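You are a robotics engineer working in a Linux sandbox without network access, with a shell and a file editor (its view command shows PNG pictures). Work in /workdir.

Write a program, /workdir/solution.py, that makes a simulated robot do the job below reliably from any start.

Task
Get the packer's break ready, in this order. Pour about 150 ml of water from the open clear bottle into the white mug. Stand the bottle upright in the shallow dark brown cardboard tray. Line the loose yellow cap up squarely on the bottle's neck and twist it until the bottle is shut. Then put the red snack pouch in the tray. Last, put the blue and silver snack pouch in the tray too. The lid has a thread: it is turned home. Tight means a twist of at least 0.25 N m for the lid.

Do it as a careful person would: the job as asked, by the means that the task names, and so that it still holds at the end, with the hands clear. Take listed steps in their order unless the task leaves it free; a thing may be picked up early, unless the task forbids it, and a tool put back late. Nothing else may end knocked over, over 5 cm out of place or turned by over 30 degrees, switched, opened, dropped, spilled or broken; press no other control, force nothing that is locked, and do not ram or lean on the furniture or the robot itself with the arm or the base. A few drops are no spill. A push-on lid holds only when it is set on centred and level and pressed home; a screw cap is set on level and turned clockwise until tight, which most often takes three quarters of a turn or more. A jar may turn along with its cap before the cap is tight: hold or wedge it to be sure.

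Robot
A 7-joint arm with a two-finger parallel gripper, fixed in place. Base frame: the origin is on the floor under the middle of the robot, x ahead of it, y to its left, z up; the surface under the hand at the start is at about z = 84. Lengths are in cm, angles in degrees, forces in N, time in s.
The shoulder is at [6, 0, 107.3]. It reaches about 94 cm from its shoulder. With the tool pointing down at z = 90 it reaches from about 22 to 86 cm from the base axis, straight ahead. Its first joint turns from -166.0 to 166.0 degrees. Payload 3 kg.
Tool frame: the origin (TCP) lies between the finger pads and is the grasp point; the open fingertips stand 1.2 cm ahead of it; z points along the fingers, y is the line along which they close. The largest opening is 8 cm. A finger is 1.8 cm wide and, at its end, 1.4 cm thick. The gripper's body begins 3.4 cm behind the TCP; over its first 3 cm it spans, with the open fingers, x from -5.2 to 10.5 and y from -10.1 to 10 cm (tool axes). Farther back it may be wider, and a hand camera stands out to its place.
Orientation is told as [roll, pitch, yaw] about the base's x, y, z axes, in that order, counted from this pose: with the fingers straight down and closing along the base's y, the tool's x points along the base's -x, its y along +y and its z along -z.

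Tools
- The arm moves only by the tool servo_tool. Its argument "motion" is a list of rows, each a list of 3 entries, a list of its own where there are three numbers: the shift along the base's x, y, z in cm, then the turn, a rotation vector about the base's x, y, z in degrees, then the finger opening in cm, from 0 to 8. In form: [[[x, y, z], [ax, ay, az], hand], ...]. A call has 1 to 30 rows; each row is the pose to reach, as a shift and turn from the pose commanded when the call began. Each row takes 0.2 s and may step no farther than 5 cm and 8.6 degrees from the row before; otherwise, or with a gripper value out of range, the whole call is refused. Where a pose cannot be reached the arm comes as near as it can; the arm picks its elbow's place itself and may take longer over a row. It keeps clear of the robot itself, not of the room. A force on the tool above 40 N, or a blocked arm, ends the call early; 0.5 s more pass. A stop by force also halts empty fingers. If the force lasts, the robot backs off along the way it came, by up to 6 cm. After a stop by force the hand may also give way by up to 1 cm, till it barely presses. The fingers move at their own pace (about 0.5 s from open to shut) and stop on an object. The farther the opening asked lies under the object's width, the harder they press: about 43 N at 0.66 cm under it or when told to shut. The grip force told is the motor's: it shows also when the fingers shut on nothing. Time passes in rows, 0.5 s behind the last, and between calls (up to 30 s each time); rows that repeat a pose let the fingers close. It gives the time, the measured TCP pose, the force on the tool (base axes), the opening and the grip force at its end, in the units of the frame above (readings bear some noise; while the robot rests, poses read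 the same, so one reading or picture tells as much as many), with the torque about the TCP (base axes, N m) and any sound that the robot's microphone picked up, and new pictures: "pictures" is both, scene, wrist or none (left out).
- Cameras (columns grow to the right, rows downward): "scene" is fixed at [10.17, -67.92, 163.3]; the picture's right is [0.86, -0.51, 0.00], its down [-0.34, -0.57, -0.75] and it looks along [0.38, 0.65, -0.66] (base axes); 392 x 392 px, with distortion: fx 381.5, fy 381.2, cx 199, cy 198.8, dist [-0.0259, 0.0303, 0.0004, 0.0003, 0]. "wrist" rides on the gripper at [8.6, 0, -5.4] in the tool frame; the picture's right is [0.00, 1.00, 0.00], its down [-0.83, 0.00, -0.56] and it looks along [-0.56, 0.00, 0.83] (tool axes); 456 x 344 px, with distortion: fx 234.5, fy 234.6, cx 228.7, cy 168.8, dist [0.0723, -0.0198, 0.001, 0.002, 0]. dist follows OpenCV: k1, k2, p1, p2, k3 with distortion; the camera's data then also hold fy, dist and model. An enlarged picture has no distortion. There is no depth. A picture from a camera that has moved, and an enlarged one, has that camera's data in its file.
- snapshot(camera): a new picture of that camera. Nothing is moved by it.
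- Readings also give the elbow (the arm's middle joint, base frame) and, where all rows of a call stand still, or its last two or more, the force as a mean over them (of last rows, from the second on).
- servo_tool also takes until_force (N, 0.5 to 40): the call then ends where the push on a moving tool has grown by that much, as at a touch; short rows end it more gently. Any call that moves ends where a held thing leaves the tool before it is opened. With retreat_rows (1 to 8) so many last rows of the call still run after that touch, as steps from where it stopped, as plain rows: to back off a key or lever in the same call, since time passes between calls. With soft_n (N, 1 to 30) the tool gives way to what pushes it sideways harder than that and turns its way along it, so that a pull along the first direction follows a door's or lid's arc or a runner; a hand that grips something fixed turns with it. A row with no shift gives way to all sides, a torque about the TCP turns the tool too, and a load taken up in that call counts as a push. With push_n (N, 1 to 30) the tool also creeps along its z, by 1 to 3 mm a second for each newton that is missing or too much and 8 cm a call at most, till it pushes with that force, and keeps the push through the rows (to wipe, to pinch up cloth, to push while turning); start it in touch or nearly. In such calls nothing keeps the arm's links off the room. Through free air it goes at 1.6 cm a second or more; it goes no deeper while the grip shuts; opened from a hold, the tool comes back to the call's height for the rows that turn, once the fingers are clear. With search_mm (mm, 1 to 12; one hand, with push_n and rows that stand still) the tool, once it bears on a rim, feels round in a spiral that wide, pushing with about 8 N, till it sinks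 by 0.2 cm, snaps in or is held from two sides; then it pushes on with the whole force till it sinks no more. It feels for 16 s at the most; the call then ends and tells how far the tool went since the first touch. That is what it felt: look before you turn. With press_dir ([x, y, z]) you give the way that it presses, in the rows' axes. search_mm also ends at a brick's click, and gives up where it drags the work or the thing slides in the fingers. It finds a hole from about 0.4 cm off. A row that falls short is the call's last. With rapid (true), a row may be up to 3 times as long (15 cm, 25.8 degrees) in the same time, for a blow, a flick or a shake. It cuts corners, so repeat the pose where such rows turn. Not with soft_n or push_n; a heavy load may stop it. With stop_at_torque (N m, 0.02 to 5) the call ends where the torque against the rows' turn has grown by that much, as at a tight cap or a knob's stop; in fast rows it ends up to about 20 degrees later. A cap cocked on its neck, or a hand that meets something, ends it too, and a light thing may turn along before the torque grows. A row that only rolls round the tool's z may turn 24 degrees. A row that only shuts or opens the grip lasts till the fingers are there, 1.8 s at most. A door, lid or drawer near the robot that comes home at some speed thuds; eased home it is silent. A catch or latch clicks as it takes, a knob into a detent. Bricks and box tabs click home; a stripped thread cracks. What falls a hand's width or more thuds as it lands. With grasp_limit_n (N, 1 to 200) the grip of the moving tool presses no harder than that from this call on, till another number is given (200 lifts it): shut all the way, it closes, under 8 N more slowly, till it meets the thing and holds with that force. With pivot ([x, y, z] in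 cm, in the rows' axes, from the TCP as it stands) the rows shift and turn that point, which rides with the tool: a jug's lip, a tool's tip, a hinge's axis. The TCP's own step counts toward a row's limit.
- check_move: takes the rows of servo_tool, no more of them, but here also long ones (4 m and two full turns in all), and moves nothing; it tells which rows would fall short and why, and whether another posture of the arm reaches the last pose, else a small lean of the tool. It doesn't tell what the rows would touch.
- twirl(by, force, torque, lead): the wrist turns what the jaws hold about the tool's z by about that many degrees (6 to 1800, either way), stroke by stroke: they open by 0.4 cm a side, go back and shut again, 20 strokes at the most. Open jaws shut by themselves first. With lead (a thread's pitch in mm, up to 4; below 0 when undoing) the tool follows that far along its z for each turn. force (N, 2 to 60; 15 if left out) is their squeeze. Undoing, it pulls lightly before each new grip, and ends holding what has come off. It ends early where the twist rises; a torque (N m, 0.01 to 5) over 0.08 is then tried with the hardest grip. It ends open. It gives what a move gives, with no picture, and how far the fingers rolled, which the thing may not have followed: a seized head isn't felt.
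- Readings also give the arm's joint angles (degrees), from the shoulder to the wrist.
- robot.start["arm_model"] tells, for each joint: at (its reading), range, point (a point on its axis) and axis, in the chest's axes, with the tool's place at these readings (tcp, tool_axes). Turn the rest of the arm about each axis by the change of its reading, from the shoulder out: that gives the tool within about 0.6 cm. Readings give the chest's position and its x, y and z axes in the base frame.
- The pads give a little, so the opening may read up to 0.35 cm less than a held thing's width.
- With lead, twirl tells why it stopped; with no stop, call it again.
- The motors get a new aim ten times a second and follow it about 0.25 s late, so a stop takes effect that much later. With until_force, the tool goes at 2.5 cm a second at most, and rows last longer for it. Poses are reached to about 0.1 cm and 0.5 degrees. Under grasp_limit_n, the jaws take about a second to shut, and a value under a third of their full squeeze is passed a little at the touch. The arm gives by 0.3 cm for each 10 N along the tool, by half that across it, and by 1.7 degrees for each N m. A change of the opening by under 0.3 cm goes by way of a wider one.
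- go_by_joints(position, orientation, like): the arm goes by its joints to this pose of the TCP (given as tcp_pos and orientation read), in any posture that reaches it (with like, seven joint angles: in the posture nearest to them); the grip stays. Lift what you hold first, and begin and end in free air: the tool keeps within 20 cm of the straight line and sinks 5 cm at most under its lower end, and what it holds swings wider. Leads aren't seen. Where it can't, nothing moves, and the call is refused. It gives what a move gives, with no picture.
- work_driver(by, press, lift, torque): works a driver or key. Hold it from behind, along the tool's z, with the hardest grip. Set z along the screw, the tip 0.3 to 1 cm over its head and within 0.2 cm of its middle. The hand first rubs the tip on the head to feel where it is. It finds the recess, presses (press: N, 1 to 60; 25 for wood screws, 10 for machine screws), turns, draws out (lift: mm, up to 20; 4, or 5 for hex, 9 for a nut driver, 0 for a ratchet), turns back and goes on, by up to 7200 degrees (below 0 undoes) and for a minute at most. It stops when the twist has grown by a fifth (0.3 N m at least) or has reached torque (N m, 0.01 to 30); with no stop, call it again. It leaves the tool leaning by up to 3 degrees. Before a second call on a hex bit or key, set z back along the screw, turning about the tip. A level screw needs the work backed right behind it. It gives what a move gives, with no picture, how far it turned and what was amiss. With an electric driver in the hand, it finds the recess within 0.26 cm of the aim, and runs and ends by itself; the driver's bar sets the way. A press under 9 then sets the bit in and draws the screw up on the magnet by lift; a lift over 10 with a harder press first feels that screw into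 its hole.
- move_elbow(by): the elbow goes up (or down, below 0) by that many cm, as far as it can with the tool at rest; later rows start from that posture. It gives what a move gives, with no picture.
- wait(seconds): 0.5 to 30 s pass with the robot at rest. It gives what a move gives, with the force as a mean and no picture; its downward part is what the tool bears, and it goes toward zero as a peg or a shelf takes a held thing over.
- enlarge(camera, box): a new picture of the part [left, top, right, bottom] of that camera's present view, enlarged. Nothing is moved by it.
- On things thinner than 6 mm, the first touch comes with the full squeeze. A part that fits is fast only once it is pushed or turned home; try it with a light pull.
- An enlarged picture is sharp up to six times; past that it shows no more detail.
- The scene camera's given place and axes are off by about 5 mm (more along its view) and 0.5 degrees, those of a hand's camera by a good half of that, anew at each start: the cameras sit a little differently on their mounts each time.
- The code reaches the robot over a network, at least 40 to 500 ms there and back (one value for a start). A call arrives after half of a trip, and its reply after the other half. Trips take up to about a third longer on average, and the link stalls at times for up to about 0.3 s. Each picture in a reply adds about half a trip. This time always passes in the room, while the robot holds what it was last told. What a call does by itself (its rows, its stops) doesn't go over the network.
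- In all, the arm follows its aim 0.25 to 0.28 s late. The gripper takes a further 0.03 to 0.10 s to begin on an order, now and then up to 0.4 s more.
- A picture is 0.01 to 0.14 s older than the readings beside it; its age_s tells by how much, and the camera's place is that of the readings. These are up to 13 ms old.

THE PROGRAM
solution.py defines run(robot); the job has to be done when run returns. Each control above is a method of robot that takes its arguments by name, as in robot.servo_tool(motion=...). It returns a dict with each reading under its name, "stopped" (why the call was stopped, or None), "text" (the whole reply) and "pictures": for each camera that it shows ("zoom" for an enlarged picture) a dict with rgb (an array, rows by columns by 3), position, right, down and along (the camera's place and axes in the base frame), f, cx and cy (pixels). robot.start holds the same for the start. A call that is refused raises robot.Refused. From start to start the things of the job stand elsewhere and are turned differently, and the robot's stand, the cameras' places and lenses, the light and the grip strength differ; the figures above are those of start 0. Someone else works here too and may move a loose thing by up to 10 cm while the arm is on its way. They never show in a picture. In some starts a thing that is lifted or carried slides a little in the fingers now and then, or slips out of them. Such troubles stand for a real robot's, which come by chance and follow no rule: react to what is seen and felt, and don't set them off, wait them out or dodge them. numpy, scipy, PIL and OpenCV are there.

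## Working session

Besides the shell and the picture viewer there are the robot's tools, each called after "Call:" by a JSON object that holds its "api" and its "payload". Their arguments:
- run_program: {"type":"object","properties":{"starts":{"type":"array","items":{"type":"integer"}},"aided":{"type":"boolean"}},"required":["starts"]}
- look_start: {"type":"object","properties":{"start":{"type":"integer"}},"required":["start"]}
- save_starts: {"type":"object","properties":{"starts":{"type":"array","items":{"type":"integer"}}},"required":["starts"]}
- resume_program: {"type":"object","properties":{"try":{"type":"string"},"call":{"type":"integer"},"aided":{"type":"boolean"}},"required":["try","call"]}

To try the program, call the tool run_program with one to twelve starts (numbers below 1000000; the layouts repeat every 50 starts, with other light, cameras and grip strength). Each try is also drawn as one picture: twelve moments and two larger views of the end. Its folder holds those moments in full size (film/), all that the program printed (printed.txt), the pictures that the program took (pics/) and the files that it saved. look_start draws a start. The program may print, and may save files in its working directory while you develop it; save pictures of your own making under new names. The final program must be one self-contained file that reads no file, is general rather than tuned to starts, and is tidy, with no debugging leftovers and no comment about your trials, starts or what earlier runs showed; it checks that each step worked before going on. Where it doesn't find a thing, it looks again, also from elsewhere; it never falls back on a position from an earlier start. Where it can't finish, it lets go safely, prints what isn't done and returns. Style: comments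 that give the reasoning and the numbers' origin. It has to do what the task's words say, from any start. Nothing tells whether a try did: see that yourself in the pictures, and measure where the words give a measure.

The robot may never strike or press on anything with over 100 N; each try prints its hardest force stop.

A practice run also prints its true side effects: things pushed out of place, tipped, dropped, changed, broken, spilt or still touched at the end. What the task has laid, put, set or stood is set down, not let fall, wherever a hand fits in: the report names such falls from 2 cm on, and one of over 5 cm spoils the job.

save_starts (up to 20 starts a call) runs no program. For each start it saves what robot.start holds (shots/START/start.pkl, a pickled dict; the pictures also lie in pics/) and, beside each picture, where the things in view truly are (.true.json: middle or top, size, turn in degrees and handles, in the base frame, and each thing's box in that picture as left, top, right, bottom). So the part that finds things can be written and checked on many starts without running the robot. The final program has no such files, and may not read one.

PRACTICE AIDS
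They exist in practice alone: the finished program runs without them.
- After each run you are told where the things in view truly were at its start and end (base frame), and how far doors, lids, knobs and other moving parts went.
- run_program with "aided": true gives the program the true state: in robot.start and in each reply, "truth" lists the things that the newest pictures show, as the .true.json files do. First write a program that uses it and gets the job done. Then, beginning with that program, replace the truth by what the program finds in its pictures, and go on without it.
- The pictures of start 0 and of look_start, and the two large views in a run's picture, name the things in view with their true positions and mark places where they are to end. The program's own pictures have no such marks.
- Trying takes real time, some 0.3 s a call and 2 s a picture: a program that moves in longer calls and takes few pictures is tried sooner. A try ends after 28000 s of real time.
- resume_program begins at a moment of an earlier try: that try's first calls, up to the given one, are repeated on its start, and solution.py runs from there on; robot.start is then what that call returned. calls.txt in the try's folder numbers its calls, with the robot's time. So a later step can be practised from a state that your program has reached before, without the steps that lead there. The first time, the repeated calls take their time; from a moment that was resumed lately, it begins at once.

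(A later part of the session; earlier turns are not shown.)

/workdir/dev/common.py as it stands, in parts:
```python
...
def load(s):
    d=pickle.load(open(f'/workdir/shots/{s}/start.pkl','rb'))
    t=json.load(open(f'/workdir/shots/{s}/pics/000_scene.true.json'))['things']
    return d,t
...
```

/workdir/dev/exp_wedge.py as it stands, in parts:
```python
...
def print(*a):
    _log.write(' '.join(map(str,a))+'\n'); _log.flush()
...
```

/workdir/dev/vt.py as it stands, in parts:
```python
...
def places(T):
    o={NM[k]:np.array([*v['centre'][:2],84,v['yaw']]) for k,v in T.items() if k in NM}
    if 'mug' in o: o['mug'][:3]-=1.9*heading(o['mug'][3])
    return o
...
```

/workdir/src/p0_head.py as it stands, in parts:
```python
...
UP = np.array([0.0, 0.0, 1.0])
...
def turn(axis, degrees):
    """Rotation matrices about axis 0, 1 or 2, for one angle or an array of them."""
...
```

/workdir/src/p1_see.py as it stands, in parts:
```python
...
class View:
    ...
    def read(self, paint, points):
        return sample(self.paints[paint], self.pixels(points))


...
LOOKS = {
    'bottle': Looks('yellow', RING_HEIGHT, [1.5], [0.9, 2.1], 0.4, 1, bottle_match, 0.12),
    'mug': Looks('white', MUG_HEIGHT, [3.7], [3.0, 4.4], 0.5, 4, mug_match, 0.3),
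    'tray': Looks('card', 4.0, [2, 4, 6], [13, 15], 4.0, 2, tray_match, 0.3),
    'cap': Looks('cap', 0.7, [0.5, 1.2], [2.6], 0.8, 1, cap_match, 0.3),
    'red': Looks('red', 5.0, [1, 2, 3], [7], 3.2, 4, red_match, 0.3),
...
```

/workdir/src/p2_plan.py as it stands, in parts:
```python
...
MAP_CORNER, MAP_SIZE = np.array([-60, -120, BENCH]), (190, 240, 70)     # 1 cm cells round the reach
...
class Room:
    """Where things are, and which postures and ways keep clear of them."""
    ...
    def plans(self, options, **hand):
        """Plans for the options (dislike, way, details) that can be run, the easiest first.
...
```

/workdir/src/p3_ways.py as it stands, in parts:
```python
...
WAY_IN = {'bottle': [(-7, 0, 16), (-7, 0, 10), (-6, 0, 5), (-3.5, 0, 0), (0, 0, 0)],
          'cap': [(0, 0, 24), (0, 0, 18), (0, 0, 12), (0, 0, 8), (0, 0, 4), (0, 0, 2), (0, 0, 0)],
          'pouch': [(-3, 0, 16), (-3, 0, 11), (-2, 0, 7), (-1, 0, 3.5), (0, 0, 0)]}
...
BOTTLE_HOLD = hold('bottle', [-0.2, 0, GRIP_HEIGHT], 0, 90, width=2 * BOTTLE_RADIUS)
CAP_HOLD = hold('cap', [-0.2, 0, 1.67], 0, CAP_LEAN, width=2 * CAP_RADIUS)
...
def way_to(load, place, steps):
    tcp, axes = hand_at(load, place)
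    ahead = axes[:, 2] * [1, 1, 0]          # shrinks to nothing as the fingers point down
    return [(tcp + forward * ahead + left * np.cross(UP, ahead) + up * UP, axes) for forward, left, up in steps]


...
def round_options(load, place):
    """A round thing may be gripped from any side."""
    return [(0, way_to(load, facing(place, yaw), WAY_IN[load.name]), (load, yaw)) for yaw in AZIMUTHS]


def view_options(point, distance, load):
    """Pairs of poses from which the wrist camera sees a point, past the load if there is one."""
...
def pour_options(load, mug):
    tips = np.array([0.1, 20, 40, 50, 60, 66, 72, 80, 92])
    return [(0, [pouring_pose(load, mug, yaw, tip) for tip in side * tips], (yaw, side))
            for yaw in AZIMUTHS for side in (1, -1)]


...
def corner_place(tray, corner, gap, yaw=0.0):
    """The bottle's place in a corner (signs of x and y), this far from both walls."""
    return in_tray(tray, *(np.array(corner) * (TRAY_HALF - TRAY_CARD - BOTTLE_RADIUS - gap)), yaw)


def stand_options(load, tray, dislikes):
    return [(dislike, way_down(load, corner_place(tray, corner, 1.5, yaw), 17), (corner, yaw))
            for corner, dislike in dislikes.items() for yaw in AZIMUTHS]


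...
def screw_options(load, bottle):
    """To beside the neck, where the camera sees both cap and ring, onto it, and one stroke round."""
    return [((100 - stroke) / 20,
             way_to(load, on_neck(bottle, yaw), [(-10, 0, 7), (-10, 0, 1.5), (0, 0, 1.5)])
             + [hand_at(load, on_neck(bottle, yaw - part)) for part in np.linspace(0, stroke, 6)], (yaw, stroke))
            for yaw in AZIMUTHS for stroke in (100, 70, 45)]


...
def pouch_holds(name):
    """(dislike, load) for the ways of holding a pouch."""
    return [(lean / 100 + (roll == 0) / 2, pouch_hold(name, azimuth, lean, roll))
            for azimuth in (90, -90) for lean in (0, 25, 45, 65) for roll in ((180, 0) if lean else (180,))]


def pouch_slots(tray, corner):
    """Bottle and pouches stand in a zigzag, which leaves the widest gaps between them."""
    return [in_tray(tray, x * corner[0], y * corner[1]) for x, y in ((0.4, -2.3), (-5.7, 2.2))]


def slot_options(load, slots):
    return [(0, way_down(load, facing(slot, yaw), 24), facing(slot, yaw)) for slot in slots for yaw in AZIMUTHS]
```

```bash
cd /workdir && cat src/p3_ways.py
```

```text
# ------------------------------------------------------------------ holds and ways
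# A way is a list of hand poses (tcp, axes). Each *_options function lists the ways in which
# a step can be done, as (dislike, way, details); the room picks among them.

AZIMUTHS = np.arange(-180, 180, 15)
GRIP_HEIGHT = 12.0      # on the bottle: under its shoulder, yet the level hand clears the tray's wall
CAP_LEAN = 34           # the camera then looks straight down, and the arm reaches a far tray
# Ways in to a grasp, as steps [ahead, left, up] from it. The camera checks at the last stop but one.
WAY_IN = {'bottle': [(-7, 0, 16), (-7, 0, 10), (-6, 0, 5), (-3.5, 0, 0), (0, 0, 0)],
          'cap': [(0, 0, 24), (0, 0, 18), (0, 0, 12), (0, 0, 8), (0, 0, 4), (0, 0, 2), (0, 0, 0)],
          'pouch': [(-3, 0, 16), (-3, 0, 11), (-2, 0, 7), (-1, 0, 3.5), (0, 0, 0)]}


def hold(name, point, azimuth, lean, roll=180, width=0.0):
    """The load that results from gripping a thing at this point and from this side of it."""
    axes = tool_axes(azimuth, lean, roll)
    return Load(name, -np.asarray(point, float) @ axes, axes.T, width)


# The TCP stops just short of the bottle's axis, which keeps the palm off it. Over the cap it
# is as high as lets the leaning fingertips clear the bench.
BOTTLE_HOLD = hold('bottle', [-0.2, 0, GRIP_HEIGHT], 0, 90, width=2 * BOTTLE_RADIUS)
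CAP_HOLD = hold('cap', [-0.2, 0, 1.67], 0, CAP_LEAN, width=2 * CAP_RADIUS)


def hand_at(load, place, tip=0.0):
    """The hand's pose at which its load has this place, tipped by so much about its own x."""
    axes = turn(2, place[3]) @ turn(0, tip) @ load.axes.T
    return place[:3] - axes @ load.foot, axes


def way_to(load, place, steps):
    tcp, axes = hand_at(load, place)
    ahead = axes[:, 2] * [1, 1, 0]          # shrinks to nothing as the fingers point down
    return [(tcp + forward * ahead + left * np.cross(UP, ahead) + up * UP, axes) for forward, left, up in steps]


def way_down(load, place, height):
    return way_to(load, place, [(0, 0, height * share) for share in (1, 0.75, 0.5, 0.3, 0.15, 0)])


def facing(place, yaw):
    return np.array([*place[:3], yaw])


def round_options(load, place):
    """A round thing may be gripped from any side."""
    return [(0, way_to(load, facing(place, yaw), WAY_IN[load.name]), (load, yaw)) for yaw in AZIMUTHS]


def view_options(point, distance, load):
    """Pairs of poses from which the wrist camera sees a point, past the load if there is one."""
    if load:
        turned = [(0, hand_at(load, np.array([0, 0, 0, yaw]))[1]) for yaw in AZIMUTHS]
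        # A bottle or pouch fills the middle of the picture, out to a slope of 0.5 of 0.92.
        sights = [([0.64 * side, down, 1], [0.78 * side, down, 1]) for side in (1, -1) for down in (-0.4, 0)]
    else:
        turned = [(abs(lean - CAP_LEAN) / 10, tool_axes(yaw, lean)) for yaw in AZIMUTHS for lean in (20, 34, 48, 62)]
        sights = [([0, 0.15, 1], [0.2, -0.2, 1])]
    options = []
    for dislike, axes in turned:
        for pair in sights:
            rays = np.array(pair) @ CAMERA_AXES @ axes.T
            steepness = -(rays[:, 2] / length(rays)).max()
            if steepness > 0.42:
                way = [(point - distance * ray - axes @ CAMERA_AT, axes) for ray in rays]
                options.append((dislike + 2 * (1 - steepness), way, None))
    return options


def pouring_pose(load, mug, yaw, tip):
    """The hand's pose with the bottle tipped sideways and its lip over the mug.

    The lip stays 1.5 cm short of the middle, as the stream drifts onward a little. It comes
    down only as the hand, which swings down beside the mug, leaves room: to 4 cm over the rim.
    """
    side = 1 if tip > 0 else -1
    height = np.interp(abs(tip), (0, 20, 40, 60, 72, 80, 92), (37, 36, 31, 23, 16, 14, 13.3))
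    lip = mug[:3] + 1.5 * side * heading(yaw + 90) + height * UP
    foot = lip - turn(2, yaw) @ turn(0, tip) @ [0, -1.1 * side, BOTTLE_HEIGHT]
    return hand_at(load, np.array([*foot, yaw]), tip)


def pour_options(load, mug):
    tips = np.array([0.1, 20, 40, 50, 60, 66, 72, 80, 92])
    return [(0, [pouring_pose(load, mug, yaw, tip) for tip in side * tips], (yaw, side))
            for yaw in AZIMUTHS for side in (1, -1)]


def in_tray(tray, x, y, yaw=0.0):
    """The place on the tray's floor at [x, y] of its own axes."""
    return np.array([*placed(np.array([[x, y, TRAY_CARD]]), tray)[0], yaw])


def corner_place(tray, corner, gap, yaw=0.0):
    """The bottle's place in a corner (signs of x and y), this far from both walls."""
    return in_tray(tray, *(np.array(corner) * (TRAY_HALF - TRAY_CARD - BOTTLE_RADIUS - gap)), yaw)


def stand_options(load, tray, dislikes):
    return [(dislike, way_down(load, corner_place(tray, corner, 1.5, yaw), 17), (corner, yaw))
            for corner, dislike in dislikes.items() for yaw in AZIMUTHS]


def on_neck(bottle, yaw):
    """The cap's place when its rim is level with the bottle's mouth."""
    return np.array([*bottle[:3] + BOTTLE_HEIGHT * UP, yaw])


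def screw_options(load, bottle):
    """To beside the neck, where the camera sees both cap and ring, onto it, and one stroke round."""
    return [((100 - stroke) / 20,
             way_to(load, on_neck(bottle, yaw), [(-10, 0, 7), (-10, 0, 1.5), (0, 0, 1.5)])
             + [hand_at(load, on_neck(bottle, yaw - part)) for part in np.linspace(0, stroke, 6)], (yaw, stroke))
            for yaw in AZIMUTHS for stroke in (100, 70, 45)]


def pouch_hold(name, azimuth, lean, roll):
    """A grip on a pouch's spine, as far down as the palm, 3.4 cm behind the TCP, allows."""
    slices = POUCH_SLICES[name]
    skin = pouch_skin(name, np.linspace(0, slices[-1, 0], 20))
    for height in np.arange(7.5, slices[-1, 0], 0.2):
        x, y, wide, thick = (np.interp(height, slices[:, 0], column) for column in slices.T[1:])
        load = hold(name, [x, y, height], azimuth, lean, roll, 2 * (wide if azimuth % 180 else thick))
        held = load.foot + skin @ load.axes.T
        if held[abs(held[:, 0]) < 2.5, 2].min() > -2.9:
            break
    return load


def pouch_holds(name):
    """(dislike, load) for the ways of holding a pouch."""
    return [(lean / 100 + (roll == 0) / 2, pouch_hold(name, azimuth, lean, roll))
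            for azimuth in (90, -90) for lean in (0, 25, 45, 65) for roll in ((180, 0) if lean else (180,))]


def pouch_slots(tray, corner):
    """Bottle and pouches stand in a zigzag, which leaves the widest gaps between them."""
    return [in_tray(tray, x * corner[0], y * corner[1]) for x, y in ((0.4, -2.3), (-5.7, 2.2))]


def slot_options(load, slots):
    return [(0, way_down(load, facing(slot, yaw), 24), facing(slot, yaw)) for slot in slots for yaw in AZIMUTHS]
```

```bash
cd /workdir && cat dev/k.py dev/x.py && cat dev/exp_wedge.py | tail -n 75
```

```text
import numpy as np, cv2, pickle, time
from scipy.spatial.transform import Rotation as Rot
R0 = np.diag([-1., 1., -1.])
def rot_of(o): return Rot.from_euler('xyz', o, degrees=True).as_matrix() @ R0
def ori_of(R): return Rot.from_matrix(R @ R0).as_euler('xyz', degrees=True)
def rv(v): return Rot.from_rotvec(np.radians(v)).as_matrix()
def tool(az, tilt, roll=0):
    # tool z leaning from straight down by tilt toward azimuth az; roll 0: camera behind/below, 180: camera ahead/on top
    return rv([0,0,az]) @ rv([0,-tilt,0]) @ rv([0,0,roll]) @ R0
class A:
    def __init__(s, robot):
        s.r = robot; s.last = robot.start
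        s.p = np.array(robot.start['tcp_pos']); s.R = rot_of(robot.start['orientation']); s.g = 8.0
    def rows(s, p, R, step=4.5, astep=8, g=None):
        g = s.g if g is None else g
        d = np.array(p) - s.p; w = np.degrees(Rot.from_matrix(R @ s.R.T).as_rotvec())
        n = max(1, int(np.ceil(max(np.linalg.norm(d) / step, np.linalg.norm(w) / astep))))
        return [(s.p + d * (i + 1) / n, rv(w * (i + 1) / n) @ s.R, g) for i in range(n)]
    def send(s, poses, **kw):
        for i in range(0, len(poses), 20):
            ch = poses[i:i + 20]
            m = [[(p - s.p).tolist(), np.degrees(Rot.from_matrix(R @ s.R.T).as_rotvec()).tolist(), float(g)] for p, R, g in ch]
            s.last = s.r.servo_tool(motion=m, **kw)
            s.p, s.R, s.g = ch[-1]
            if s.last['stopped']:
                s.sync(); break
        return s.last
    def sync(s):
        s.p = np.array(s.last['tcp_pos']); s.R = rot_of(s.last['orientation'])
    def move(s, p, R=None, step=4.5, astep=8, g=None, **kw):
        r = s.send(s.rows(p, s.R if R is None else R, step, astep, g), **kw)
        e = np.array(r['tcp_pos']) - p
        if np.linalg.norm(e) > .3: print('off', e)
        return r
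    def go(s, p, R, like=None):
        kw = {} if like is None else dict(like=list(map(float, like)))
        s.last = s.r.go_by_joints(position=list(map(float, p)), orientation=ori_of(R).tolist(), **kw); s.sync(); return s.last
def truth(rep, T):
    for x in rep.get('truth', []):
        n = x['name']
        if n == 'snack pouch': n = 'red' if max(x['size']) > 13 else 'blue'
        T[n] = x
    return T
def proj(c, P):
    d = np.array(P, float) - c['position']; z = d @ c['along']
    return np.array([c['cx'] + c['f'] * (d @ c['right']) / z, c['cy'] + c['f'] * (d @ c['down']) / z])
UPPER, FORE, KNEE, WOFF, TOOL = 31.6, 38.4, 8.25, 8.8, 20.7
SH = np.array([6., 0., 107.3])
LIM = np.array([[-164.0, 164.0], [-99.0, 99.0], [-164.0, 164.0], [6.0, 174.0], [-164.0, 164.0], [-33.0, 179.0], [-209.0, 119.0]])
def rz(a):
    c, s = np.cos(a), np.sin(a); o, l = np.zeros_like(a), np.ones_like(a)
    return np.stack([c, -s, o, s, c, o, o, o, l], -1).reshape(a.shape + (3, 3))
def ry(a):
    c, s = np.cos(a), np.sin(a); o, l = np.zeros_like(a), np.ones_like(a)
    return np.stack([c, o, s, o, l, o, -s, o, c], -1).reshape(a.shape + (3, 3))
def fk(q):
    a = np.radians(np.asarray(q, float))
    R3 = rz(a[..., 0]) @ ry(a[..., 1]) @ rz(a[..., 2])
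    E = SH + R3 @ [KNEE, 0, UPPER]
    R4 = R3 @ ry(a[..., 3])
    W = E + R4 @ [-KNEE, 0, FORE]
    R6 = R4 @ rz(a[..., 4]) @ ry(a[..., 5])
    P = W + R6 @ [-WOFF, 0, TOOL]
    return P, R6 @ rz(a[..., 6]), E, W
def ik(p, R, q7=np.arange(-205, 119, 4.)):
    q7 = np.radians(q7); R6 = R @ rz(-q7)
    W = p - R6 @ [-WOFF, 0, TOOL] - SH
    d2 = (W ** 2).sum(-1); l1, l2 = np.hypot(UPPER, KNEE), np.hypot(FORE, KNEE)
    out = []
    with np.errstate(invalid='ignore'):
        q4 = np.arccos((d2 - l1 * l1 - l2 * l2) / (2 * l1 * l2)) + np.arctan2(KNEE, UPPER) + np.arctan2(KNEE, FORE)
        u = np.einsum('nji,j->ni', ry(q4), [KNEE, 0, UPPER]) + [-KNEE, 0, FORE]
        v = np.einsum('nji,nj->ni', R6, W)
        for s in (1, -1):
            q5 = np.arcsin(-v[:, 1] / u[:, 0]); q5 = q5 if s > 0 else np.pi - q5
            q6 = np.arctan2(u[:, 0] * np.cos(q5), u[:, 2]) - np.arctan2(v[:, 0], v[:, 2])
            R3 = R6 @ ry(-q6) @ rz(-q5) @ ry(-q4)
            for t in (1, -1):
                q2 = t * np.arccos(R3[:, 2, 2]); q1 = np.arctan2(t * R3[:, 1, 2], t * R3[:, 0, 2]); q3 = np.arctan2(t * R3[:, 2, 1], -t * R3[:, 2, 0])
                out.append(np.degrees(np.stack([q1, q2, q3, q4, q5, q6, q7], -1)))
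        Q = np.concatenate(out); mid = LIM.mean(1); Q = (Q - mid + 180) % 360 - 180 + mid
        return Q[((Q > LIM[:, 0]) & (Q < LIM[:, 1])).all(1)]
import warnings; warnings.simplefilter('ignore')
np.set_printoptions(precision=2,suppress=True,linewidth=150)
def pick(p,R,ref=None):
    Q=ik(np.array(p,float),R); P,_,E,W=fk(Q)
    m=np.minimum(Q-LIM[:,0],LIM[:,1]-Q).min(1)
    c=-np.minimum(m,35)-0.5*np.minimum(W[:,2],p[2]+4)+np.abs(Q[:,2])*.15+np.abs(Q[:,0]-45)*.05
    return Q[np.argmin(c)]
def zoom(robot,cam,name,P,hw):
    c=proj(cam,P); h,w=cam['rgb'].shape[:2]; hh=hw*h/w
    return robot.enlarge(camera=name,box=[max(0,int(c[0]-hw)),max(0,int(c[1]-hh)),min(w,int(c[0]+hw)),min(h,int(c[1]+hh))])
def show(tag,r,T):
    truth(r,T); b=T['water bottle']; l=T.get('lid',{})
    print(tag,r['clock'],r['tcp_pos'],r['orientation'],'F',r.get('mean force',r['contact_force']),'T',r['torque'],'g',r['gripper_width'],r['grasp_force'],'B',b['centre'],b['yaw'],b['tilt'],'L',l.get('centre'),l.get('yaw'),l.get('tilt'),r['stopped'] or '',
      {k:v for k,v in r.items() if k not in ('stopped','text','clock','tcp_pos','orientation','contact_force','mean force','torque','gripper_width','grasp_force','joint angles','elbow','chest position','chest axes','truth','pictures') and not k.startswith(('joints allow','stopped'))} or '')
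_log=open('log.txt','w')
def print(*a):
    _log.write(' '.join(map(str,a))+'\n'); _log.flush()
            R3 = R6 @ ry(-q6) @ rz(-q5) @ ry(-q4)
            for t in (1, -1):
                q2 = t * np.arccos(R3[:, 2, 2]); q1 = np.arctan2(t * R3[:, 1, 2], t * R3[:, 0, 2]); q3 = np.arctan2(t * R3[:, 2, 1], -t * R3[:, 2, 0])
                out.append(np.degrees(np.stack([q1, q2, q3, q4, q5, q6, q7], -1)))
        Q = np.concatenate(out); mid = LIM.mean(1); Q = (Q - mid + 180) % 360 - 180 + mid
        return Q[((Q > LIM[:, 0]) & (Q < LIM[:, 1])).all(1)]
import warnings; warnings.simplefilter('ignore')
np.set_printoptions(precision=2,suppress=True,linewidth=150)
def pick(p,R,ref=None):
    Q=ik(np.array(p,float),R); P,_,E,W=fk(Q)
    m=np.minimum(Q-LIM[:,0],LIM[:,1]-Q).min(1)
    c=-np.minimum(m,35)-0.5*np.minimum(W[:,2],p[2]+4)+np.abs(Q[:,2])*.15+np.abs(Q[:,0]-45)*.05
    return Q[np.argmin(c)]
def zoom(robot,cam,name,P,hw):
    c=proj(cam,P); h,w=cam['rgb'].shape[:2]; hh=hw*h/w
    return robot.enlarge(camera=name,box=[max(0,int(c[0]-hw)),max(0,int(c[1]-hh)),min(w,int(c[0]+hw)),min(h,int(c[1]+hh))])
def show(tag,r,T):
    truth(r,T); b=T['water bottle']; l=T.get('lid',{})
    print(tag,r['clock'],r['tcp_pos'],r['orientation'],'F',r.get('mean force',r['contact_force']),'T',r['torque'],'g',r['gripper_width'],r['grasp_force'],'B',b['centre'],b['yaw'],b['tilt'],'L',l.get('centre'),l.get('yaw'),l.get('tilt'),r['stopped'] or '',
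      {k:v for k,v in r.items() if k not in ('stopped','text','clock','tcp_pos','orientation','contact_force','mean force','torque','gripper_width','grasp_force','joint angles','elbow','chest position','chest axes','truth','pictures') and not k.startswith(('joints allow','stopped'))} or '')
_log=open('log.txt','w')
def print(*a):
    _log.write(' '.join(map(str,a))+'\n'); _log.flush()
def run(robot):
    a = A(robot); T = truth(robot.start, {})
    tau = 0 if robot.start['contact_force']==[0.7, 0.6, -0.8] else 35
    b = np.array(T['water bottle']['centre'])
    az=-5; R = tool(az,90,180); d=R[:,2]; H=12.5
    g = np.array([b[0],b[1],84+H])-0.1*d
    p0 = g-9*d+[0,0,20]; r=a.go(p0,R,pick(p0,R)); a.p,a.R=p0,R
    r=a.move(g-9*d,R); truth(r,T); print(b,T['water bottle']['centre']); g[:2]=T['water bottle']['centre'][:2]
    r=a.move(g,R,step=1.5); r=a.move(g,R,g=0); show('grip',r,T)
    r=a.move(g+[0,0,8],R,step=2,grasp_limit_n=20)
    t=T['card tray']; y=np.radians(t['yaw']); e1=-np.array([np.cos(y),np.sin(y),0]); e2=np.array([-np.sin(y),np.cos(y),0]); u=(e1+e2)/2**.5
    R=tool(0,90,180); d=R[:,2]; s=np.array([*t['centre'][:2],84.4+H])+5.9*e1+2.4*e2
    r=a.move(s-1.4*u+[0,0,8],R,step=3)
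    r=a.move(s-1.4*u+[0,0,1],step=2); r=a.move(a.p-[0,0,1.6],step=.2,until_force=3); show('down',r,T); z=r['tcp_pos'][2]
    r=a.move(a.p+[0,0,.3]); s[2]=z+.3; r=a.move(s+.4*u,step=.3); show('corner',r,T); print(T['card tray'])
    r=a.move(a.p-[0,0,1],step=.1,until_force=3); show('down',r,T)
    r=a.move(a.p,g=8); r=a.move(a.p-7*d+[0,0,2],step=2); r=a.move(a.p+[0,0,20]); show('free',r,T)
    R=tool(45,tau); p=np.array([28,40,120]); r=a.go(p,R,pick(p,R)); a.p,a.R=p,R
    r=robot.snapshot(camera='wrist'); truth(r,T)
    if 'lid' not in T: r=a.move(p,tool(45,0),pictures='wrist'); truth(r,T)
    l=np.array(T['lid']['centre']); print(l)
    hz=1.4 if tau==0 else 1.6
    g=np.array([l[0],l[1],84+hz])
    r=a.move(g+[0,0,5],R)
    r=a.move(g+[0,0,.5],R,step=1); r=a.move(g-[0,0,.6],step=.1,until_force=3); show('table',r,T)
    r=a.move(a.p+[0,0,.15]); r=a.move(a.p,g=0); show('cap',r,T); z0=r['tcp_pos'][2]
    r=a.move(a.p+[0,0,28],pictures='wrist'); show('lift',r,T)
    off=np.array(T['lid']['centre'])-r['tcp_pos']; off[2]=0
    b=np.array(T['water bottle']['centre']); n=np.array([b[0],b[1],105.7+z0-84])-off
    r=a.move(n+[0,0,5])
    r=a.move(n+[0,0,1],step=1); r=a.move(a.p+n+[0,0,.6]-r['tcp_pos'],pictures='wrist'); show('hover',r,T)
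    r=a.move(a.p-[0,0,2],step=.1,until_force=4); show('touch',r,T)
    C=np.array([*T['water bottle']['centre'][:2],r['tcp_pos'][2]]); arm=np.array(r['tcp_pos'])-C
    def pose(ang,dz=0,side=0): return C+rv([0,0,ang])@arm+[0,0,dz]+side, rv([0,0,ang])@R
    def rel(r): truth(r,T); return ' rel %d'%((T['water bottle']['yaw']-T['lid']['yaw'])%360)
    print(rel(r))
    A0=0
    for k in range(8):
        r=a.move(*pose(A0),g=0); r=a.move(*pose(A0),g=4.4); A0=45; r=a.move(*pose(A0)); r=a.move(*pose(A0),g=0)
        r=a.move(*pose(A0,-.45)); show('press',r,T)
        r=a.move(*pose(-45,-.55),astep=5,stop_at_torque=.1); show('turn'+rel(r),r,T); C[2]=r['tcp_pos'][2]
        A0=np.degrees(Rot.from_matrix(a.R@R.T).as_rotvec())[2]
        if r['stopped']: break
    C[2]-=.3
    r=a.move(a.p,g=4.4); A0=45; r=a.move(*pose(A0)); r=a.move(*pose(A0),g=0)
    w=rv([0,0,-25])@u
    r=a.move(*pose(A0,-.7),step=.2); show('press',r,T)
    for side in (0,.2,.4,.6,.8,1.0):
        r=a.move(*pose(A0,-.7,side*w),step=.1); show(' side %s'%side,r,T); A0-=15
        r=a.move(*pose(A0,-.7,side*w),astep=2,stop_at_torque=.5); show('turn'+rel(r),r,T)
    print(T['card tray'],w)
    r=a.move(*pose(A0,-.1),step=.2); show('back'+rel(r),r,T);r=a.move(a.p,g=5); show('open'+rel(r),r,T)
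```

```bash
cd /workdir && cat dev/vt.py dev/common.py dev/mkmap.py dev/mklay.py dev/e_survey.py dev/e_pouch.py dev/mont.py; ls runs; nproc; free -g
```

```text
import sys,time,pickle; sys.path.insert(0,'/workdir/dev')
from common import *
from mont import mont
exec(open('/workdir/src/p0_head.py').read()+open('/workdir/src/p1_see.py').read())
np.set_printoptions(precision=2,suppress=True,linewidth=170)
NM={'water bottle':'bottle','mug':'mug','card tray':'tray','lid':'cap','red':'red','blue':'blue'}
def places(T):
    o={NM[k]:np.array([*v['centre'][:2],84,v['yaw']]) for k,v in T.items() if k in NM}
    if 'mug' in o: o['mug'][:3]-=1.9*heading(o['mug'][3])
    return o
def wview(p,grey,seat,w=8):
    v=View(p,grey,seat); A=np.array([p['right'],p['down'],p['along']]); R=A.T@CAMERA_AXES; t=p['position']-R@CAMERA_AT
    for f in finger_corners(w): v.hide(f@R.T+t)
    return v
def data(s):
    D=pickle.load(open(f'/workdir/runs/012_start{s}/survey.pkl','rb')); g=grey_of(D['arc']); seat=camera_seat(D['arc']); gs=grey_of(D['scene'][:1])
    return [wview(p,g,seat) for p in D['arc']],[(NM[n],wview(p,g,seat)) for n,p,_ in D['close']],[View(p,gs) for p in D['scene']],places(D['close'][-1][2])
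def err(n,F,t):
    p,s=F[0]
    if p is None: return '  none'
    e=p-t; m=180 if n=='tray' else 360; oth=max([x[1] for x in F if x[0] is None or length(x[0][:2]-t[:2])>4])
    return '%5.2f %5.2f %4d (%.2f/%.2f)'%(e[0],e[1],0 if n in('cap','bottle') else (e[3]+m/2)%m-m/2,s,oth)
if __name__=='__main__':
  DD={s:data(s) for s in [0,16,19,32,34]}
  for n in sys.argv[1:] or LOOKS:
    for s,(arc,close,sc,T) in DD.items():
        t=time.time(); print(n,'%2d'%s,err(n,locate(arc,n,np.array([40,25,84.]),80),T[n]),'%.0fs'%(time.time()-t),'|',' | '.join(err(n,locate([v],n,T[n][:3],12),T[n]) for k,v in close if k==n), '| sc '+err(n,locate([sc[2+(n=='tray')]],n,T[n][:3],12),T[n]) if n in('mug','tray') else '| 2: '+err(n,locate([v for k,v in close if k==n],n,T[n][:3],12),T[n]))
import pickle,json,numpy as np,cv2
def load(s):
    d=pickle.load(open(f'/workdir/shots/{s}/start.pkl','rb'))
    t=json.load(open(f'/workdir/shots/{s}/pics/000_scene.true.json'))['things']
    return d,t
def truth(s):
    o={}
    for cam in ('scene','wrist'):
        for x in json.load(open(f'/workdir/shots/{s}/pics/000_{cam}.true.json'))['things']:
            n=x['name']
            if n=='snack pouch': n='red' if x['size'][2]>13 else 'blue'
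            o[n]=x
    return o
import glob,os
def pic(f):
    j=json.load(open(f[:-4]+'.json')); d={k:(np.array(v,float) if isinstance(v,list) else v) for k,v in j.items()}
    d['rgb']=cv2.imread(f)[...,::-1].copy(); d['file']=f; return d
def pics(run,cam='wrist'): return [pic(f) for f in sorted(glob.glob(f'/workdir/runs/{run}/pics/*_{cam}.png'))]
from vt import *
exec(open('/workdir/src/p2_plan.py').read())
import json
def bench(s):
    L=[]
    for cam in ('scene','wrist'): L+=json.load(open(f'/workdir/shots/{s}/pics/000_{cam}.true.json'))['things']
    return {x['name']:x['centre'] for x in L if 'centre' in x and ('carton' in x['name'] or x['name']=='lid')}
if __name__=='__main__':
  ims=[];pts=[]
  for s in [0,16,19,32,34]:
    arc,close,sc,T=data(s); r=Room(); r.places=T; t=time.time(); r.map_clutter(arc); print(time.time()-t,T['cap'])
    H=(r.clutter<0).sum(2); o=cv2.applyColorMap((H*5).astype(np.uint8),cv2.COLORMAP_TURBO); o[H==0]=0; ims.append(cv2.resize(o[::-1,::-1],None,fx=2,fy=2,interpolation=0))
    I=np.argwhere(H>0); P=np.c_[I+MAP_CORNER[:2]-T['cap'][:2],H[H>0]]@turn(2,T['cap'][3]+90); pts.append(P)
  P=np.concatenate(pts); np.save('dev/benchmap.npy',P); H=np.zeros(MAP_SIZE[:2]); I=np.round(P[:,:2]+[47,10]-MAP_CORNER[:2]).astype(int); np.maximum.at(H,tuple(I.T),P[:,2])
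  o=cv2.applyColorMap((H*5).astype(np.uint8),cv2.COLORMAP_TURBO); o[H==0]=0; ims.append(cv2.resize(o[::-1,::-1],None,fx=2,fy=2,interpolation=0)); mont(ims,3)
  print([(s,len(bench(s))) for s in range(40)])
from mkmap import *
parts={'lid':np.zeros(2)}
for s in [0,16,19,32,34]:
    T=pickle.load(open(f'/workdir/runs/012_start{s}/survey.pkl','rb'))['close'][-1][2]; c=T['lid']
    for k,v in T.items():
        if 'carton' in k and 'centre' in v: parts[k]=((np.array(v['centre'])-c['centre'])@turn(2,c['yaw']+90))[:2]
L={}
for s in range(40):
    d,_=load(s); T=places(truth(s)); B={k:v for k,v in bench(s).items() if k in parts}
    if 'cap' not in T:
        az=np.degrees(np.arctan2(T['tray'][1],T['tray'][0]-6)); ang=0 if az<3 else 45
        if len(B)>1:
            ang=min((0,45,90),key=lambda a:np.std([np.array(v[:2])-turn(2,a)[:2,:2]@parts[k] for k,v in B.items()],0).sum())
        if B: k=list(B)[0]; xy=np.array(B[k][:2])-turn(2,ang)[:2,:2]@parts[k]
        else:
            p=d['pictures']['scene']; F=locate([View(p,grey_of([p]))],'cap',np.array([30,30,84.]),30)[0]; xy=F[0][:2] if F[0] is not None else [25,42]; print(s,F)
        T['cap']=np.array([*xy,84,ang-90])
    L[s]=T
    o=(T['cap'][:3]*[1,1,0])@turn(2,T['cap'][3]+90); print(s,T['cap'][3]+90,o[:2].round(),end='; ')
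pickle.dump(L,open('dev/lay.pkl','wb'))
def run(robot):
    a = A(robot); T = truth(robot.start, {})
    c=robot.start['pictures']['scene'];P=c['position']+c['along']*(90-c['position'][2])/c['along'][2]
    a0=np.clip(np.degrees(np.arctan2(P[1],P[0]-6)),-5,30)
    D=dict(scene=[c],wrist0=robot.start['pictures']['wrist'],arc=[],close=[])
    a.move(a.p+[0,0,135-a.p[2]])
    for i,az in enumerate(a0+np.arange(-55,56,10)):
        p=np.array([6,0,140])+rv([0,0,az])@[47+6*(i%2),0,0]; R=tool(az,34,180)
        if i==0:
            Q=ik(p,R,np.array([-179.99])); Q=Q[np.argsort(np.abs(Q[:,2])+np.abs(Q[:,4]))]
            r=a.go(p,R,Q[0])
        r=a.send(a.rows(p,R)+[(p,R,8)]*2,pictures='wrist'); truth(r,T); D['arc'].append(r['pictures']['wrist'])
        print(r['clock'],r['tcp_pos'],p,r['joint angles'],r['stopped'])
    r=robot.snapshot(camera='scene'); truth(r,T); D['scene'].append(r['pictures']['scene']); D['T']=dict(T)
    for n in ['mug','card tray']:
        try: D['scene'].append(zoom(robot,c,'scene',T[n]['centre'],70)['pictures']['zoom'])
        except robot.Refused as e: print(e)
    for n in ['lid','red','card tray','water bottle','mug','blue']:
        P=np.array(T[n]['centre']); az=np.degrees(np.arctan2(P[1],P[0]-6)); far=np.hypot(P[0]-6,P[1])>66
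        for tilt,h in ([(60,120),(45,113)] if far else [(34,120),(8,113)]):
            R=tool(az,tilt,180); al=R@[-.56,0,.83]; off=R@[8.6,0,-5.4]
            p=P-al*((h+off[2]-P[2])/-al[2])-off
            r=a.send(a.rows(p,R)+[(p,R,8)]*2); r=robot.snapshot(camera='wrist'); truth(r,T); D['close'].append((n,r['pictures']['wrist'],dict(T)))
            print(n,a.last['clock'],a.last['tcp_pos'],p,a.last['stopped'],T[n]['centre'])
        a.move(a.p+[0,0,14])
    pickle.dump(D,open('survey.pkl','wb'))
def run(robot):
    a = A(robot); T = truth(robot.start, {}); D=[]
    def st(tag,r,n):
        truth(r,T); print(tag,r['tcp_pos'],'F',r.get('mean force',r['contact_force']),'g',r['gripper_width'],r['grasp_force'],T[n]['centre'],T[n]['yaw'],T[n]['tilt'],r['stopped'] or '')
    n='red' if robot.start['tcp_pos'][1]>20 else 'blue'
    P=np.array(T[n]['centre']); top=84+T[n]['size'][2]; az0=np.degrees(np.arctan2(P[1],P[0]-6))
    for k,(da,tilt) in enumerate([(0,34),(-60,95),(-30,95),(0,95),(30,95),(60,95)]):
        R=tool(az0+da,tilt,180); al=R@[-.56,0,.83]; off=R@[8.6,0,-5.4]
        p=P-al*(30 if k==0 else 24)-off
        if n=='red' and k: 
            R=tool(az0+da,20,0); al=R@[-.56,0,.83]; off=R@[8.6,0,-5.4]; p=P-al*34-off
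        try: r=a.go(p,R,pick(p,R))
        except Exception as e: print(e); continue
        r=robot.enlarge(camera='wrist',box=[128,94,328,244]); truth(r,T); D.append((n,r['pictures']['zoom'],dict(T)))
    pickle.dump(D,open('p.pkl','wb'))
    for dy in (0,90,45):
        P=np.array(T[n]['centre']); y=T[n]['yaw']+dy; y=(y-az0+90)%180-90+az0; R=tool(y,0)
        p=np.array([P[0],P[1],top+14]); 
        if dy==0: a.go(p,R,pick(p,R))
        r=a.move(p,R,g=8,pictures='wrist'); st('hover %d'%dy,r,n); P=np.array(T[n]['centre'])
        for d in (1.5,3):
            r=a.move([P[0],P[1],top-d],step=1.5,g=8,pictures='wrist'); st(' down',r,n)
            r=a.move(a.p,g=0,pictures='wrist'); st(' shut %s'%d,r,n)
            r=a.move(a.p+[0,0,5],step=2); r=robot.wait(seconds=2); st(' lift',r,n)
            r=a.move(a.p-[0,0,4.5],step=2);r=a.move(a.p-[0,0,1.5],step=.2,until_force=3); st(' set',r,n)
            r=a.move(a.p,g=8); st(' open',r,n); P=np.array(T[n]['centre'])
        a.move(a.p+[0,0,14])
import sys,cv2,glob,numpy as np
def mont(ims,cols=3,w=None,out='/workdir/dev/t.png',labels=None):
    ims=[cv2.imread(i) if isinstance(i,str) else i for i in ims]
    if w: ims=[cv2.resize(i,(w,int(i.shape[0]*w/i.shape[1])),interpolation=cv2.INTER_AREA if w<i.shape[1] else cv2.INTER_CUBIC) for i in ims]
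    H=max(i.shape[0] for i in ims);W=max(i.shape[1] for i in ims)
    g=np.zeros((H*((len(ims)+cols-1)//cols),W*cols,3),np.uint8)
    for k,i in enumerate(ims):
        y,x=k//cols*H,k%cols*W
        g[y:y+i.shape[0],x:x+i.shape[1]]=i if i.ndim==3 else i[...,None]
        if labels: cv2.putText(g,str(labels[k]),(x+3,y+14),0,.5,(0,255,0),1)
    cv2.imwrite(out,g)
if __name__=='__main__':
    mont(sys.argv[3:],int(sys.argv[1]),int(sys.argv[2]) or None,labels=[f.split('/')[-1][:-4] for f in sys.argv[3:]])
002_start1
004_start0
005_start0
006_start10
007_start10
007_start60
008_start10
009_start10
010_start10
010_start110
010_start160
010_start60
011_start0
011_start1
011_start13
011_start15
011_start16
011_start19
011_start2
011_start32
011_start36
011_start6
011_start7
011_start9
012_start0
012_start1
012_start16
012_start19
012_start32
012_start34
012_start36
012_start7
013_start13
013_start34
2
               total        used        free      shared  buff/cache   available
Mem:               3           0           3           0           0           3
Swap:              0           0           0
```

View /workdir/start0/pics/000_scene.png

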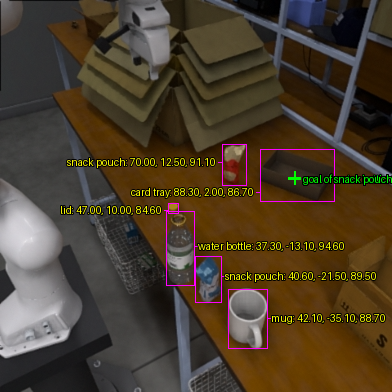

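```bash
cd /workdir && cat > dev/pt.py <<'EOF'
import sys,time,pickle
exec(''.join(open('/workdir/src/'+f).read() for f in ('p0_head.py','p1_see.py','p2_plan.py','p3_ways.py')))
np.set_printoptions(precision=1,suppress=True,linewidth=170)
L=pickle.load(open('/workdir/dev/lay.pkl','rb')); BM=np.load('/workdir/dev/benchmap.npy')
def room_of(s):
    r=Room(); r.places={k:v.copy() for k,v in L[s].items()}; c=r.places['cap']
    P=BM@turn(2,c[3]+90).T; I=np.round(P[:,:2]+c[:2]-MAP_CORNER[:2]).astype(int); ok=((I>=0)&(I<MAP_SIZE[:2])).all(1)
    H=np.zeros(MAP_SIZE[:2]); np.maximum.at(H,tuple(I[ok].T),P[ok,2]); H=ndimage.median_filter(H,3)
    r.clutter=ndimage.distance_transform_edt(~(np.arange(MAP_SIZE[2])<H[...,None]))-.5
    return r
def f(P): return '%5.1f'%P[0].cost if P else ' NONE'
if __name__=='__main__':
  for s in map(int,sys.argv[1:]) if sys.argv[1:] else range(40):
    r=room_of(s); P=r.places; o=[]; t0=time.time()
    if len(P)<6: print(s,'missing',set(LOOKS)-set(P)); continue
    o.append('b'+f(r.plans(round_options(BOTTLE_HOLD,P['bottle']),ignore=['bottle'])))
    o.append('vm'+f(r.plans(view_options(P['mug'][:3]+9*UP,26,BOTTLE_HOLD),load=BOTTLE_HOLD)))
    o.append('p'+f(r.plans(pour_options(BOTTLE_HOLD,P['mug']),load=BOTTLE_HOLD)))
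    o.append('vt'+f(r.plans(view_options(P['tray'][:3]+3*UP,32,BOTTLE_HOLD),load=BOTTLE_HOLD)))
    best=None
    for c in [(1,1),(1,-1),(-1,1),(-1,-1)]:
        A=r.plans(stand_options(BOTTLE_HOLD,P['tray'],{c:0}),load=BOTTLE_HOLD)
        P['bottle']=corner_place(P['tray'],c,0)
        B=r.plans(screw_options(CAP_HOLD,P['bottle']),load=CAP_HOLD,ignore=['bottle'],opening=4)
        o.append('['+f(A)+f(B)+']')
        if A and B and (best is None or A[0].cost+B[0].cost<best[0]): best=(A[0].cost+B[0].cost,c)
    if best:
        P['bottle']=corner_place(P['tray'],best[1],0)
        o.append('c'+f(r.plans(round_options(CAP_HOLD,P['cap']),ignore=['cap'],opening=6))); del P['cap']
        slots=pouch_slots(P['tray'],best[1])
        for n,sl in zip(('red','blue'),slots):
            res=[]
            for k,(d,h) in enumerate(pouch_holds(n)):
                A=r.plans([(d,way_to(h,P[n],WAY_IN['pouch']),h)],ignore=[n])
                B=A and r.plans(slot_options(h,[sl]),load=h,opening=7)
                res.append((A[0].cost+B[0].cost,k,A[0].cost,B[0].details) if B else (1e3 if A else 2e3,k,0,sl))
            b=min(res,key=lambda x:x[0]); o.append('%s %6.1f(%4.1f) h%d'%(n,b[0],b[2],b[1])); P[n]=b[3]
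    print('%2d'%s,' '.join(o),'%.0fs'%(time.time()-t0),flush=True)
EOF
python3 dev/pt.py 0 1 2
```

```text
 0 b  0.4 vm  1.2 p  1.1 vt  1.4 [  2.5 NONE] [  2.6  2.6] [  2.3  2.0] [  2.8  1.8] c  0.4 red    5.6( 1.1) h11 blue 1000.0( 0.0) h0 1s
 1 b  0.5 vm  1.2 p  0.7 vt  3.3 [  2.8 NONE] [  2.8 NONE] [  2.7  2.6] [  2.9  4.4] c  0.5 red 1000.0( 0.0) h0 blue    9.1( 1.4) h5 1s
 2 b  0.1 vm  1.2 p  0.8 vt  1.2 [  2.7  1.1] [  2.5  2.0] [  2.6  2.2] [  2.4  3.2] c  0.4 red 1000.0( 0.0) h8 blue    4.7( 0.5) h1 2s
```

```bash
cd /workdir && time python3 dev/pt.py
```

```text
 0 b  0.4 vm  1.2 p  1.1 vt  1.4 [  2.5 NONE] [  2.6  2.6] [  2.3  2.0] [  2.8  1.8] c  0.4 red    5.6( 1.1) h11 blue 1000.0( 0.0) h0 1s
 1 b  0.5 vm  1.2 p  0.7 vt  3.3 [  2.8 NONE] [  2.8 NONE] [  2.7  2.6] [  2.9  4.4] c  0.5 red 1000.0( 0.0) h0 blue    9.1( 1.4) h5 1s
 2 b  0.1 vm  1.2 p  0.8 vt  1.2 [  2.7  1.1] [  2.5  2.0] [  2.6  2.2] [  2.4  3.2] c  0.4 red 1000.0( 0.0) h8 blue    4.7( 0.5) h1 1s
 3 b  0.1 vm  1.3 p  0.5 vt  1.3 [  2.5  1.9] [  2.4  2.5] [  2.6  0.6] [  2.8  1.5] c  0.4 red 1000.0( 0.0) h0 blue    6.1( 0.7) h3 2s
 4 b  0.2 vm  1.2 p  0.5 vt  1.3 [  2.6  2.1] [  2.3  2.0] [  2.8  0.7] [  2.7  0.6] c  0.4 red   10.4( 0.9) h12 blue 1000.0( 0.0) h0 1s
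 5 b  0.2 vm  1.2 p  1.2 vt  1.3 [  2.4  0.1] [  2.6  0.1] [  2.2  1.5] [  2.7  1.3] c  0.4 red    6.1( 1.2) h10 blue    6.0( 1.7) h3 2s
 6 b  0.1 vm  1.2 p  0.6 vt  3.8 [  3.1  1.8] [  2.5  2.5] [  2.9  1.9] [  2.3  3.2] c  0.4 red    7.6( 0.7) h5 blue    4.1( 0.6) h3 1s
 7 b  0.1 vm  1.2 p  0.5 vt  1.3 [  2.7 NONE] [  3.3 NONE] [  3.7 NONE] [  4.3  3.1] c  0.4 red 1000.0( 0.0) h1 blue 2000.0( 0.0) h0 1s
 8 b  0.1 vm  1.2 p  0.5 vt  1.2 [ NONE NONE] [ NONE NONE] [  4.1  2.0] [  3.2  2.0] c  0.4 red 1000.0( 0.0) h0 blue 1000.0( 0.0) h0 1s
 9 b  0.1 vm  1.2 p  0.5 vt  8.5 [  3.0  3.1] [  3.3  2.1] [ NONE NONE] [  4.2 NONE] c  0.4 red 1000.0( 0.0) h0 blue 1000.0( 0.0) h0 1s
10 b  0.1 vm  1.2 p  0.5 vt  1.2 [  3.1  1.9] [  3.3  2.6] [  2.7  0.7] [  2.4  1.8] c  0.4 red 1000.0( 0.0) h1 blue    7.5( 3.1) h3 1s
11 b  0.2 vm  1.3 p  0.5 vt  1.3 [  2.6  4.4] [  2.9  2.1] [  2.5  2.0] [  2.8  1.2] c  0.4 red 1000.0( 0.0) h0 blue    4.5( 0.7) h3 1s
12 b  0.2 vm  1.2 p  1.0 vt  1.2 [  2.7  1.5] [  2.4  1.5] [  2.6  0.8] [  2.6  1.8] c  0.4 red    8.5( 0.5) h10 blue    3.5( 0.3) h1 2s
13 b  0.2 vm  1.2 p  0.7 vt  1.4 [  2.6  0.9] [  2.4  1.7] [  3.5  0.3] [  3.4  0.9] c  0.4 red    5.2( 0.8) h2 blue 2000.0( 0.0) h0 2s
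14 b  0.3 vm  1.2 p  0.5 vt  1.3 [  2.4  4.1] [  2.7  2.1] [  2.5  3.4] [  2.9  2.0] c  0.4 red 1000.0( 0.0) h0 blue    4.5( 0.4) h1 1s
15 b  0.1 vm  1.2 p  0.6 vt  1.4 [  2.7 NONE] [  2.5 NONE] [  2.7  2.1] [  2.7  1.7] c  0.4 red 2000.0( 0.0) h0 blue 1000.0( 0.0) h0 1s
16 b  0.3 vm  1.2 p  1.4 vt  2.6 [  2.6  4.0] [  2.5  2.1] [  2.7  2.3] [  2.8  1.7] c  0.4 red 1000.0( 0.0) h1 blue    5.6( 1.7) h3 1s
17 b  0.2 vm  1.2 p  0.7 vt  1.9 [  2.3  1.3] [  2.6  0.5] [  2.4  2.1] [  2.6  1.8] c  0.6 red 1000.0( 0.0) h0 blue    5.2( 0.8) h1 2s
18 b  0.5 vm  1.2 p  0.5 vt  1.8 [  2.3  1.8] [  2.6  1.7] [  2.4  2.3] [  2.3  2.1] c  0.4 red    5.4( 0.6) h10 blue 1000.0( 0.0) h4 1s
19 b  0.1 vm  1.2 p  0.5 vt  1.3 [  2.9  2.1] [  3.0  1.9] [  3.1 NONE] [  3.0 NONE] c  0.4 red 2000.0( 0.0) h0 blue 1000.0( 0.0) h0 1s
20 b  0.2 vm  1.2 p  1.0 vt  1.3 [  2.6  2.1] [  2.6  2.3] [  2.5 NONE] [  2.5 NONE] c  0.4 red 1000.0( 0.0) h0 blue 1000.0( 0.0) h1 1s
21 b  0.2 vm  1.2 p  0.5 vt  2.1 [  2.8  3.8] [  3.4 NONE] [  2.9  2.6] [  2.7  5.0] c  0.4 red 1000.0( 0.0) h0 blue 2000.0( 0.0) h0 1s
22 b  0.3 vm  1.3 p  0.5 vt  7.4 [  2.7  1.8] [  2.6  0.6] [  2.3  2.2] [  2.2  1.8] c  0.5 red    8.4( 1.0) h5 blue   14.4( 6.9) h5 2s
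23 b  0.1 vm  1.2 p  0.5 vt  1.8 [  2.3  2.1] [  2.3  2.0] [  2.6  1.5] [  2.5  1.7] c  0.4 red 1000.0( 0.0) h0 blue    9.0( 4.6) h3 1s
24 b  0.2 vm  1.2 p  0.5 vt  1.7 [  4.5  2.0] [  3.0  3.4] [  2.8  2.2] [  2.7  3.2] c  0.4 red 1000.0( 0.0) h0 blue    7.4( 1.7) h11 1s
25 b NONE vm  1.2 p  1.7 vt  1.2 [ NONE  1.4] [  5.4  0.9] [  3.0  2.1] [  3.2  2.2] c  0.4 red    3.4( 0.6) h3 blue 1000.0( 0.0) h0 2s
26 b  0.1 vm  1.2 p  0.5 vt  1.3 [  2.6  2.0] [  2.4  3.4] [  2.6  1.6] [  2.4  2.2] c  0.4 red 2000.0( 0.0) h0 blue    5.9( 1.6) h3 1s
27 b  0.2 vm  1.2 p  0.5 vt  1.2 [  2.4 NONE] [  2.4 NONE] [  2.6  2.1] [  2.6  1.9] c  0.4 red 1000.0( 0.0) h0 blue 1000.0( 0.0) h0 1s
28 b  0.3 vm  1.4 p  0.6 vt NONE [  2.7  1.6] [  2.2  2.3] [  2.7  1.9] [  2.2  3.6] c  0.5 red 1000.0( 0.0) h0 blue    6.5( 1.0) h10 1s
29 b  0.1 vm  1.3 p  0.5 vt  1.6 [  2.2  1.6] [  2.3  1.2] [  2.4  0.2] [  2.4  0.2] c  0.4 red    4.9( 0.8) h1 blue    5.0( 1.2) h3 2s
30 b  0.5 vm  1.3 p  0.6 vt  1.4 [  2.7  0.1] [  2.4  0.2] [  2.7  1.0] [  2.2  1.3] c  0.4 red    3.6( 0.7) h3 blue    4.7( 0.5) h1 2s
31 b  0.2 vm  1.2 p  0.6 vt  1.3 [  2.3  0.5] [  2.5  0.6] [  2.3  0.1] [  2.4  0.1] c  0.4 red    5.6( 0.9) h9 blue    7.5( 0.5) h8 2s
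32 b  0.2 vm  1.2 p  0.5 vt  1.6 [  2.3 NONE] [  2.4 NONE] [  2.6  1.8] [  2.6  2.1] c  0.5 red 1000.0( 0.0) h0 blue 1000.0( 0.0) h8 1s
33 b  0.1 vm  1.2 p  1.4 vt  1.2 [  2.6  2.0] [  2.4  3.2] [  2.5  3.2] [  2.4 NONE] c  0.4 red 1000.0( 0.0) h10 blue    5.9( 1.9) h3 1s
34 b  0.1 vm  1.2 p  0.6 vt  2.1 [  2.6  0.3] [  2.4  0.4] [  2.8  2.0] [  2.3  2.2] c  0.5 red    4.6( 0.3) h1 blue 1000.0( 0.0) h0 2s
35 b  2.3 vm  1.4 p  0.6 vt  2.5 [  2.7 NONE] [  2.4 NONE] [  3.0  1.6] [  2.7  1.7] c  0.4 red    8.6( 1.0) h4 blue 1000.0( 0.0) h2 1s
36 b  0.6 vm  1.2 p  0.5 vt  1.6 [  2.6  1.6] [  2.4  1.8] [  2.3  2.1] [  2.3  3.6] c  0.4 red 2000.0( 0.0) h0 blue    5.3( 1.0) h3 1s
37 b  0.1 vm  1.2 p  1.1 vt  1.6 [  2.3 NONE] [  2.3  3.5] [  2.6  2.2] [  2.6  1.9] c  0.4 red 1000.0( 0.0) h0 blue 1000.0( 0.0) h1 1s
38 b  0.1 vm  1.3 p  0.5 vt  1.6 [  2.6  1.7] [  2.6  1.8] [  2.3 NONE] [  2.5 NONE] c  0.4 red 1000.0( 0.0) h0 blue 1000.0( 0.0) h0 1s
39 b  0.1 vm  1.2 p  0.6 vt  1.2 [  2.3  2.0] [  2.6  1.2] [  2.4  2.2] [  2.6  1.8] c  0.4 red 1000.0( 0.0) h12 blue    7.4( 2.2) h10 2s
real	1m5.472s
user	1m2.131s
sys	0m3.527s
```

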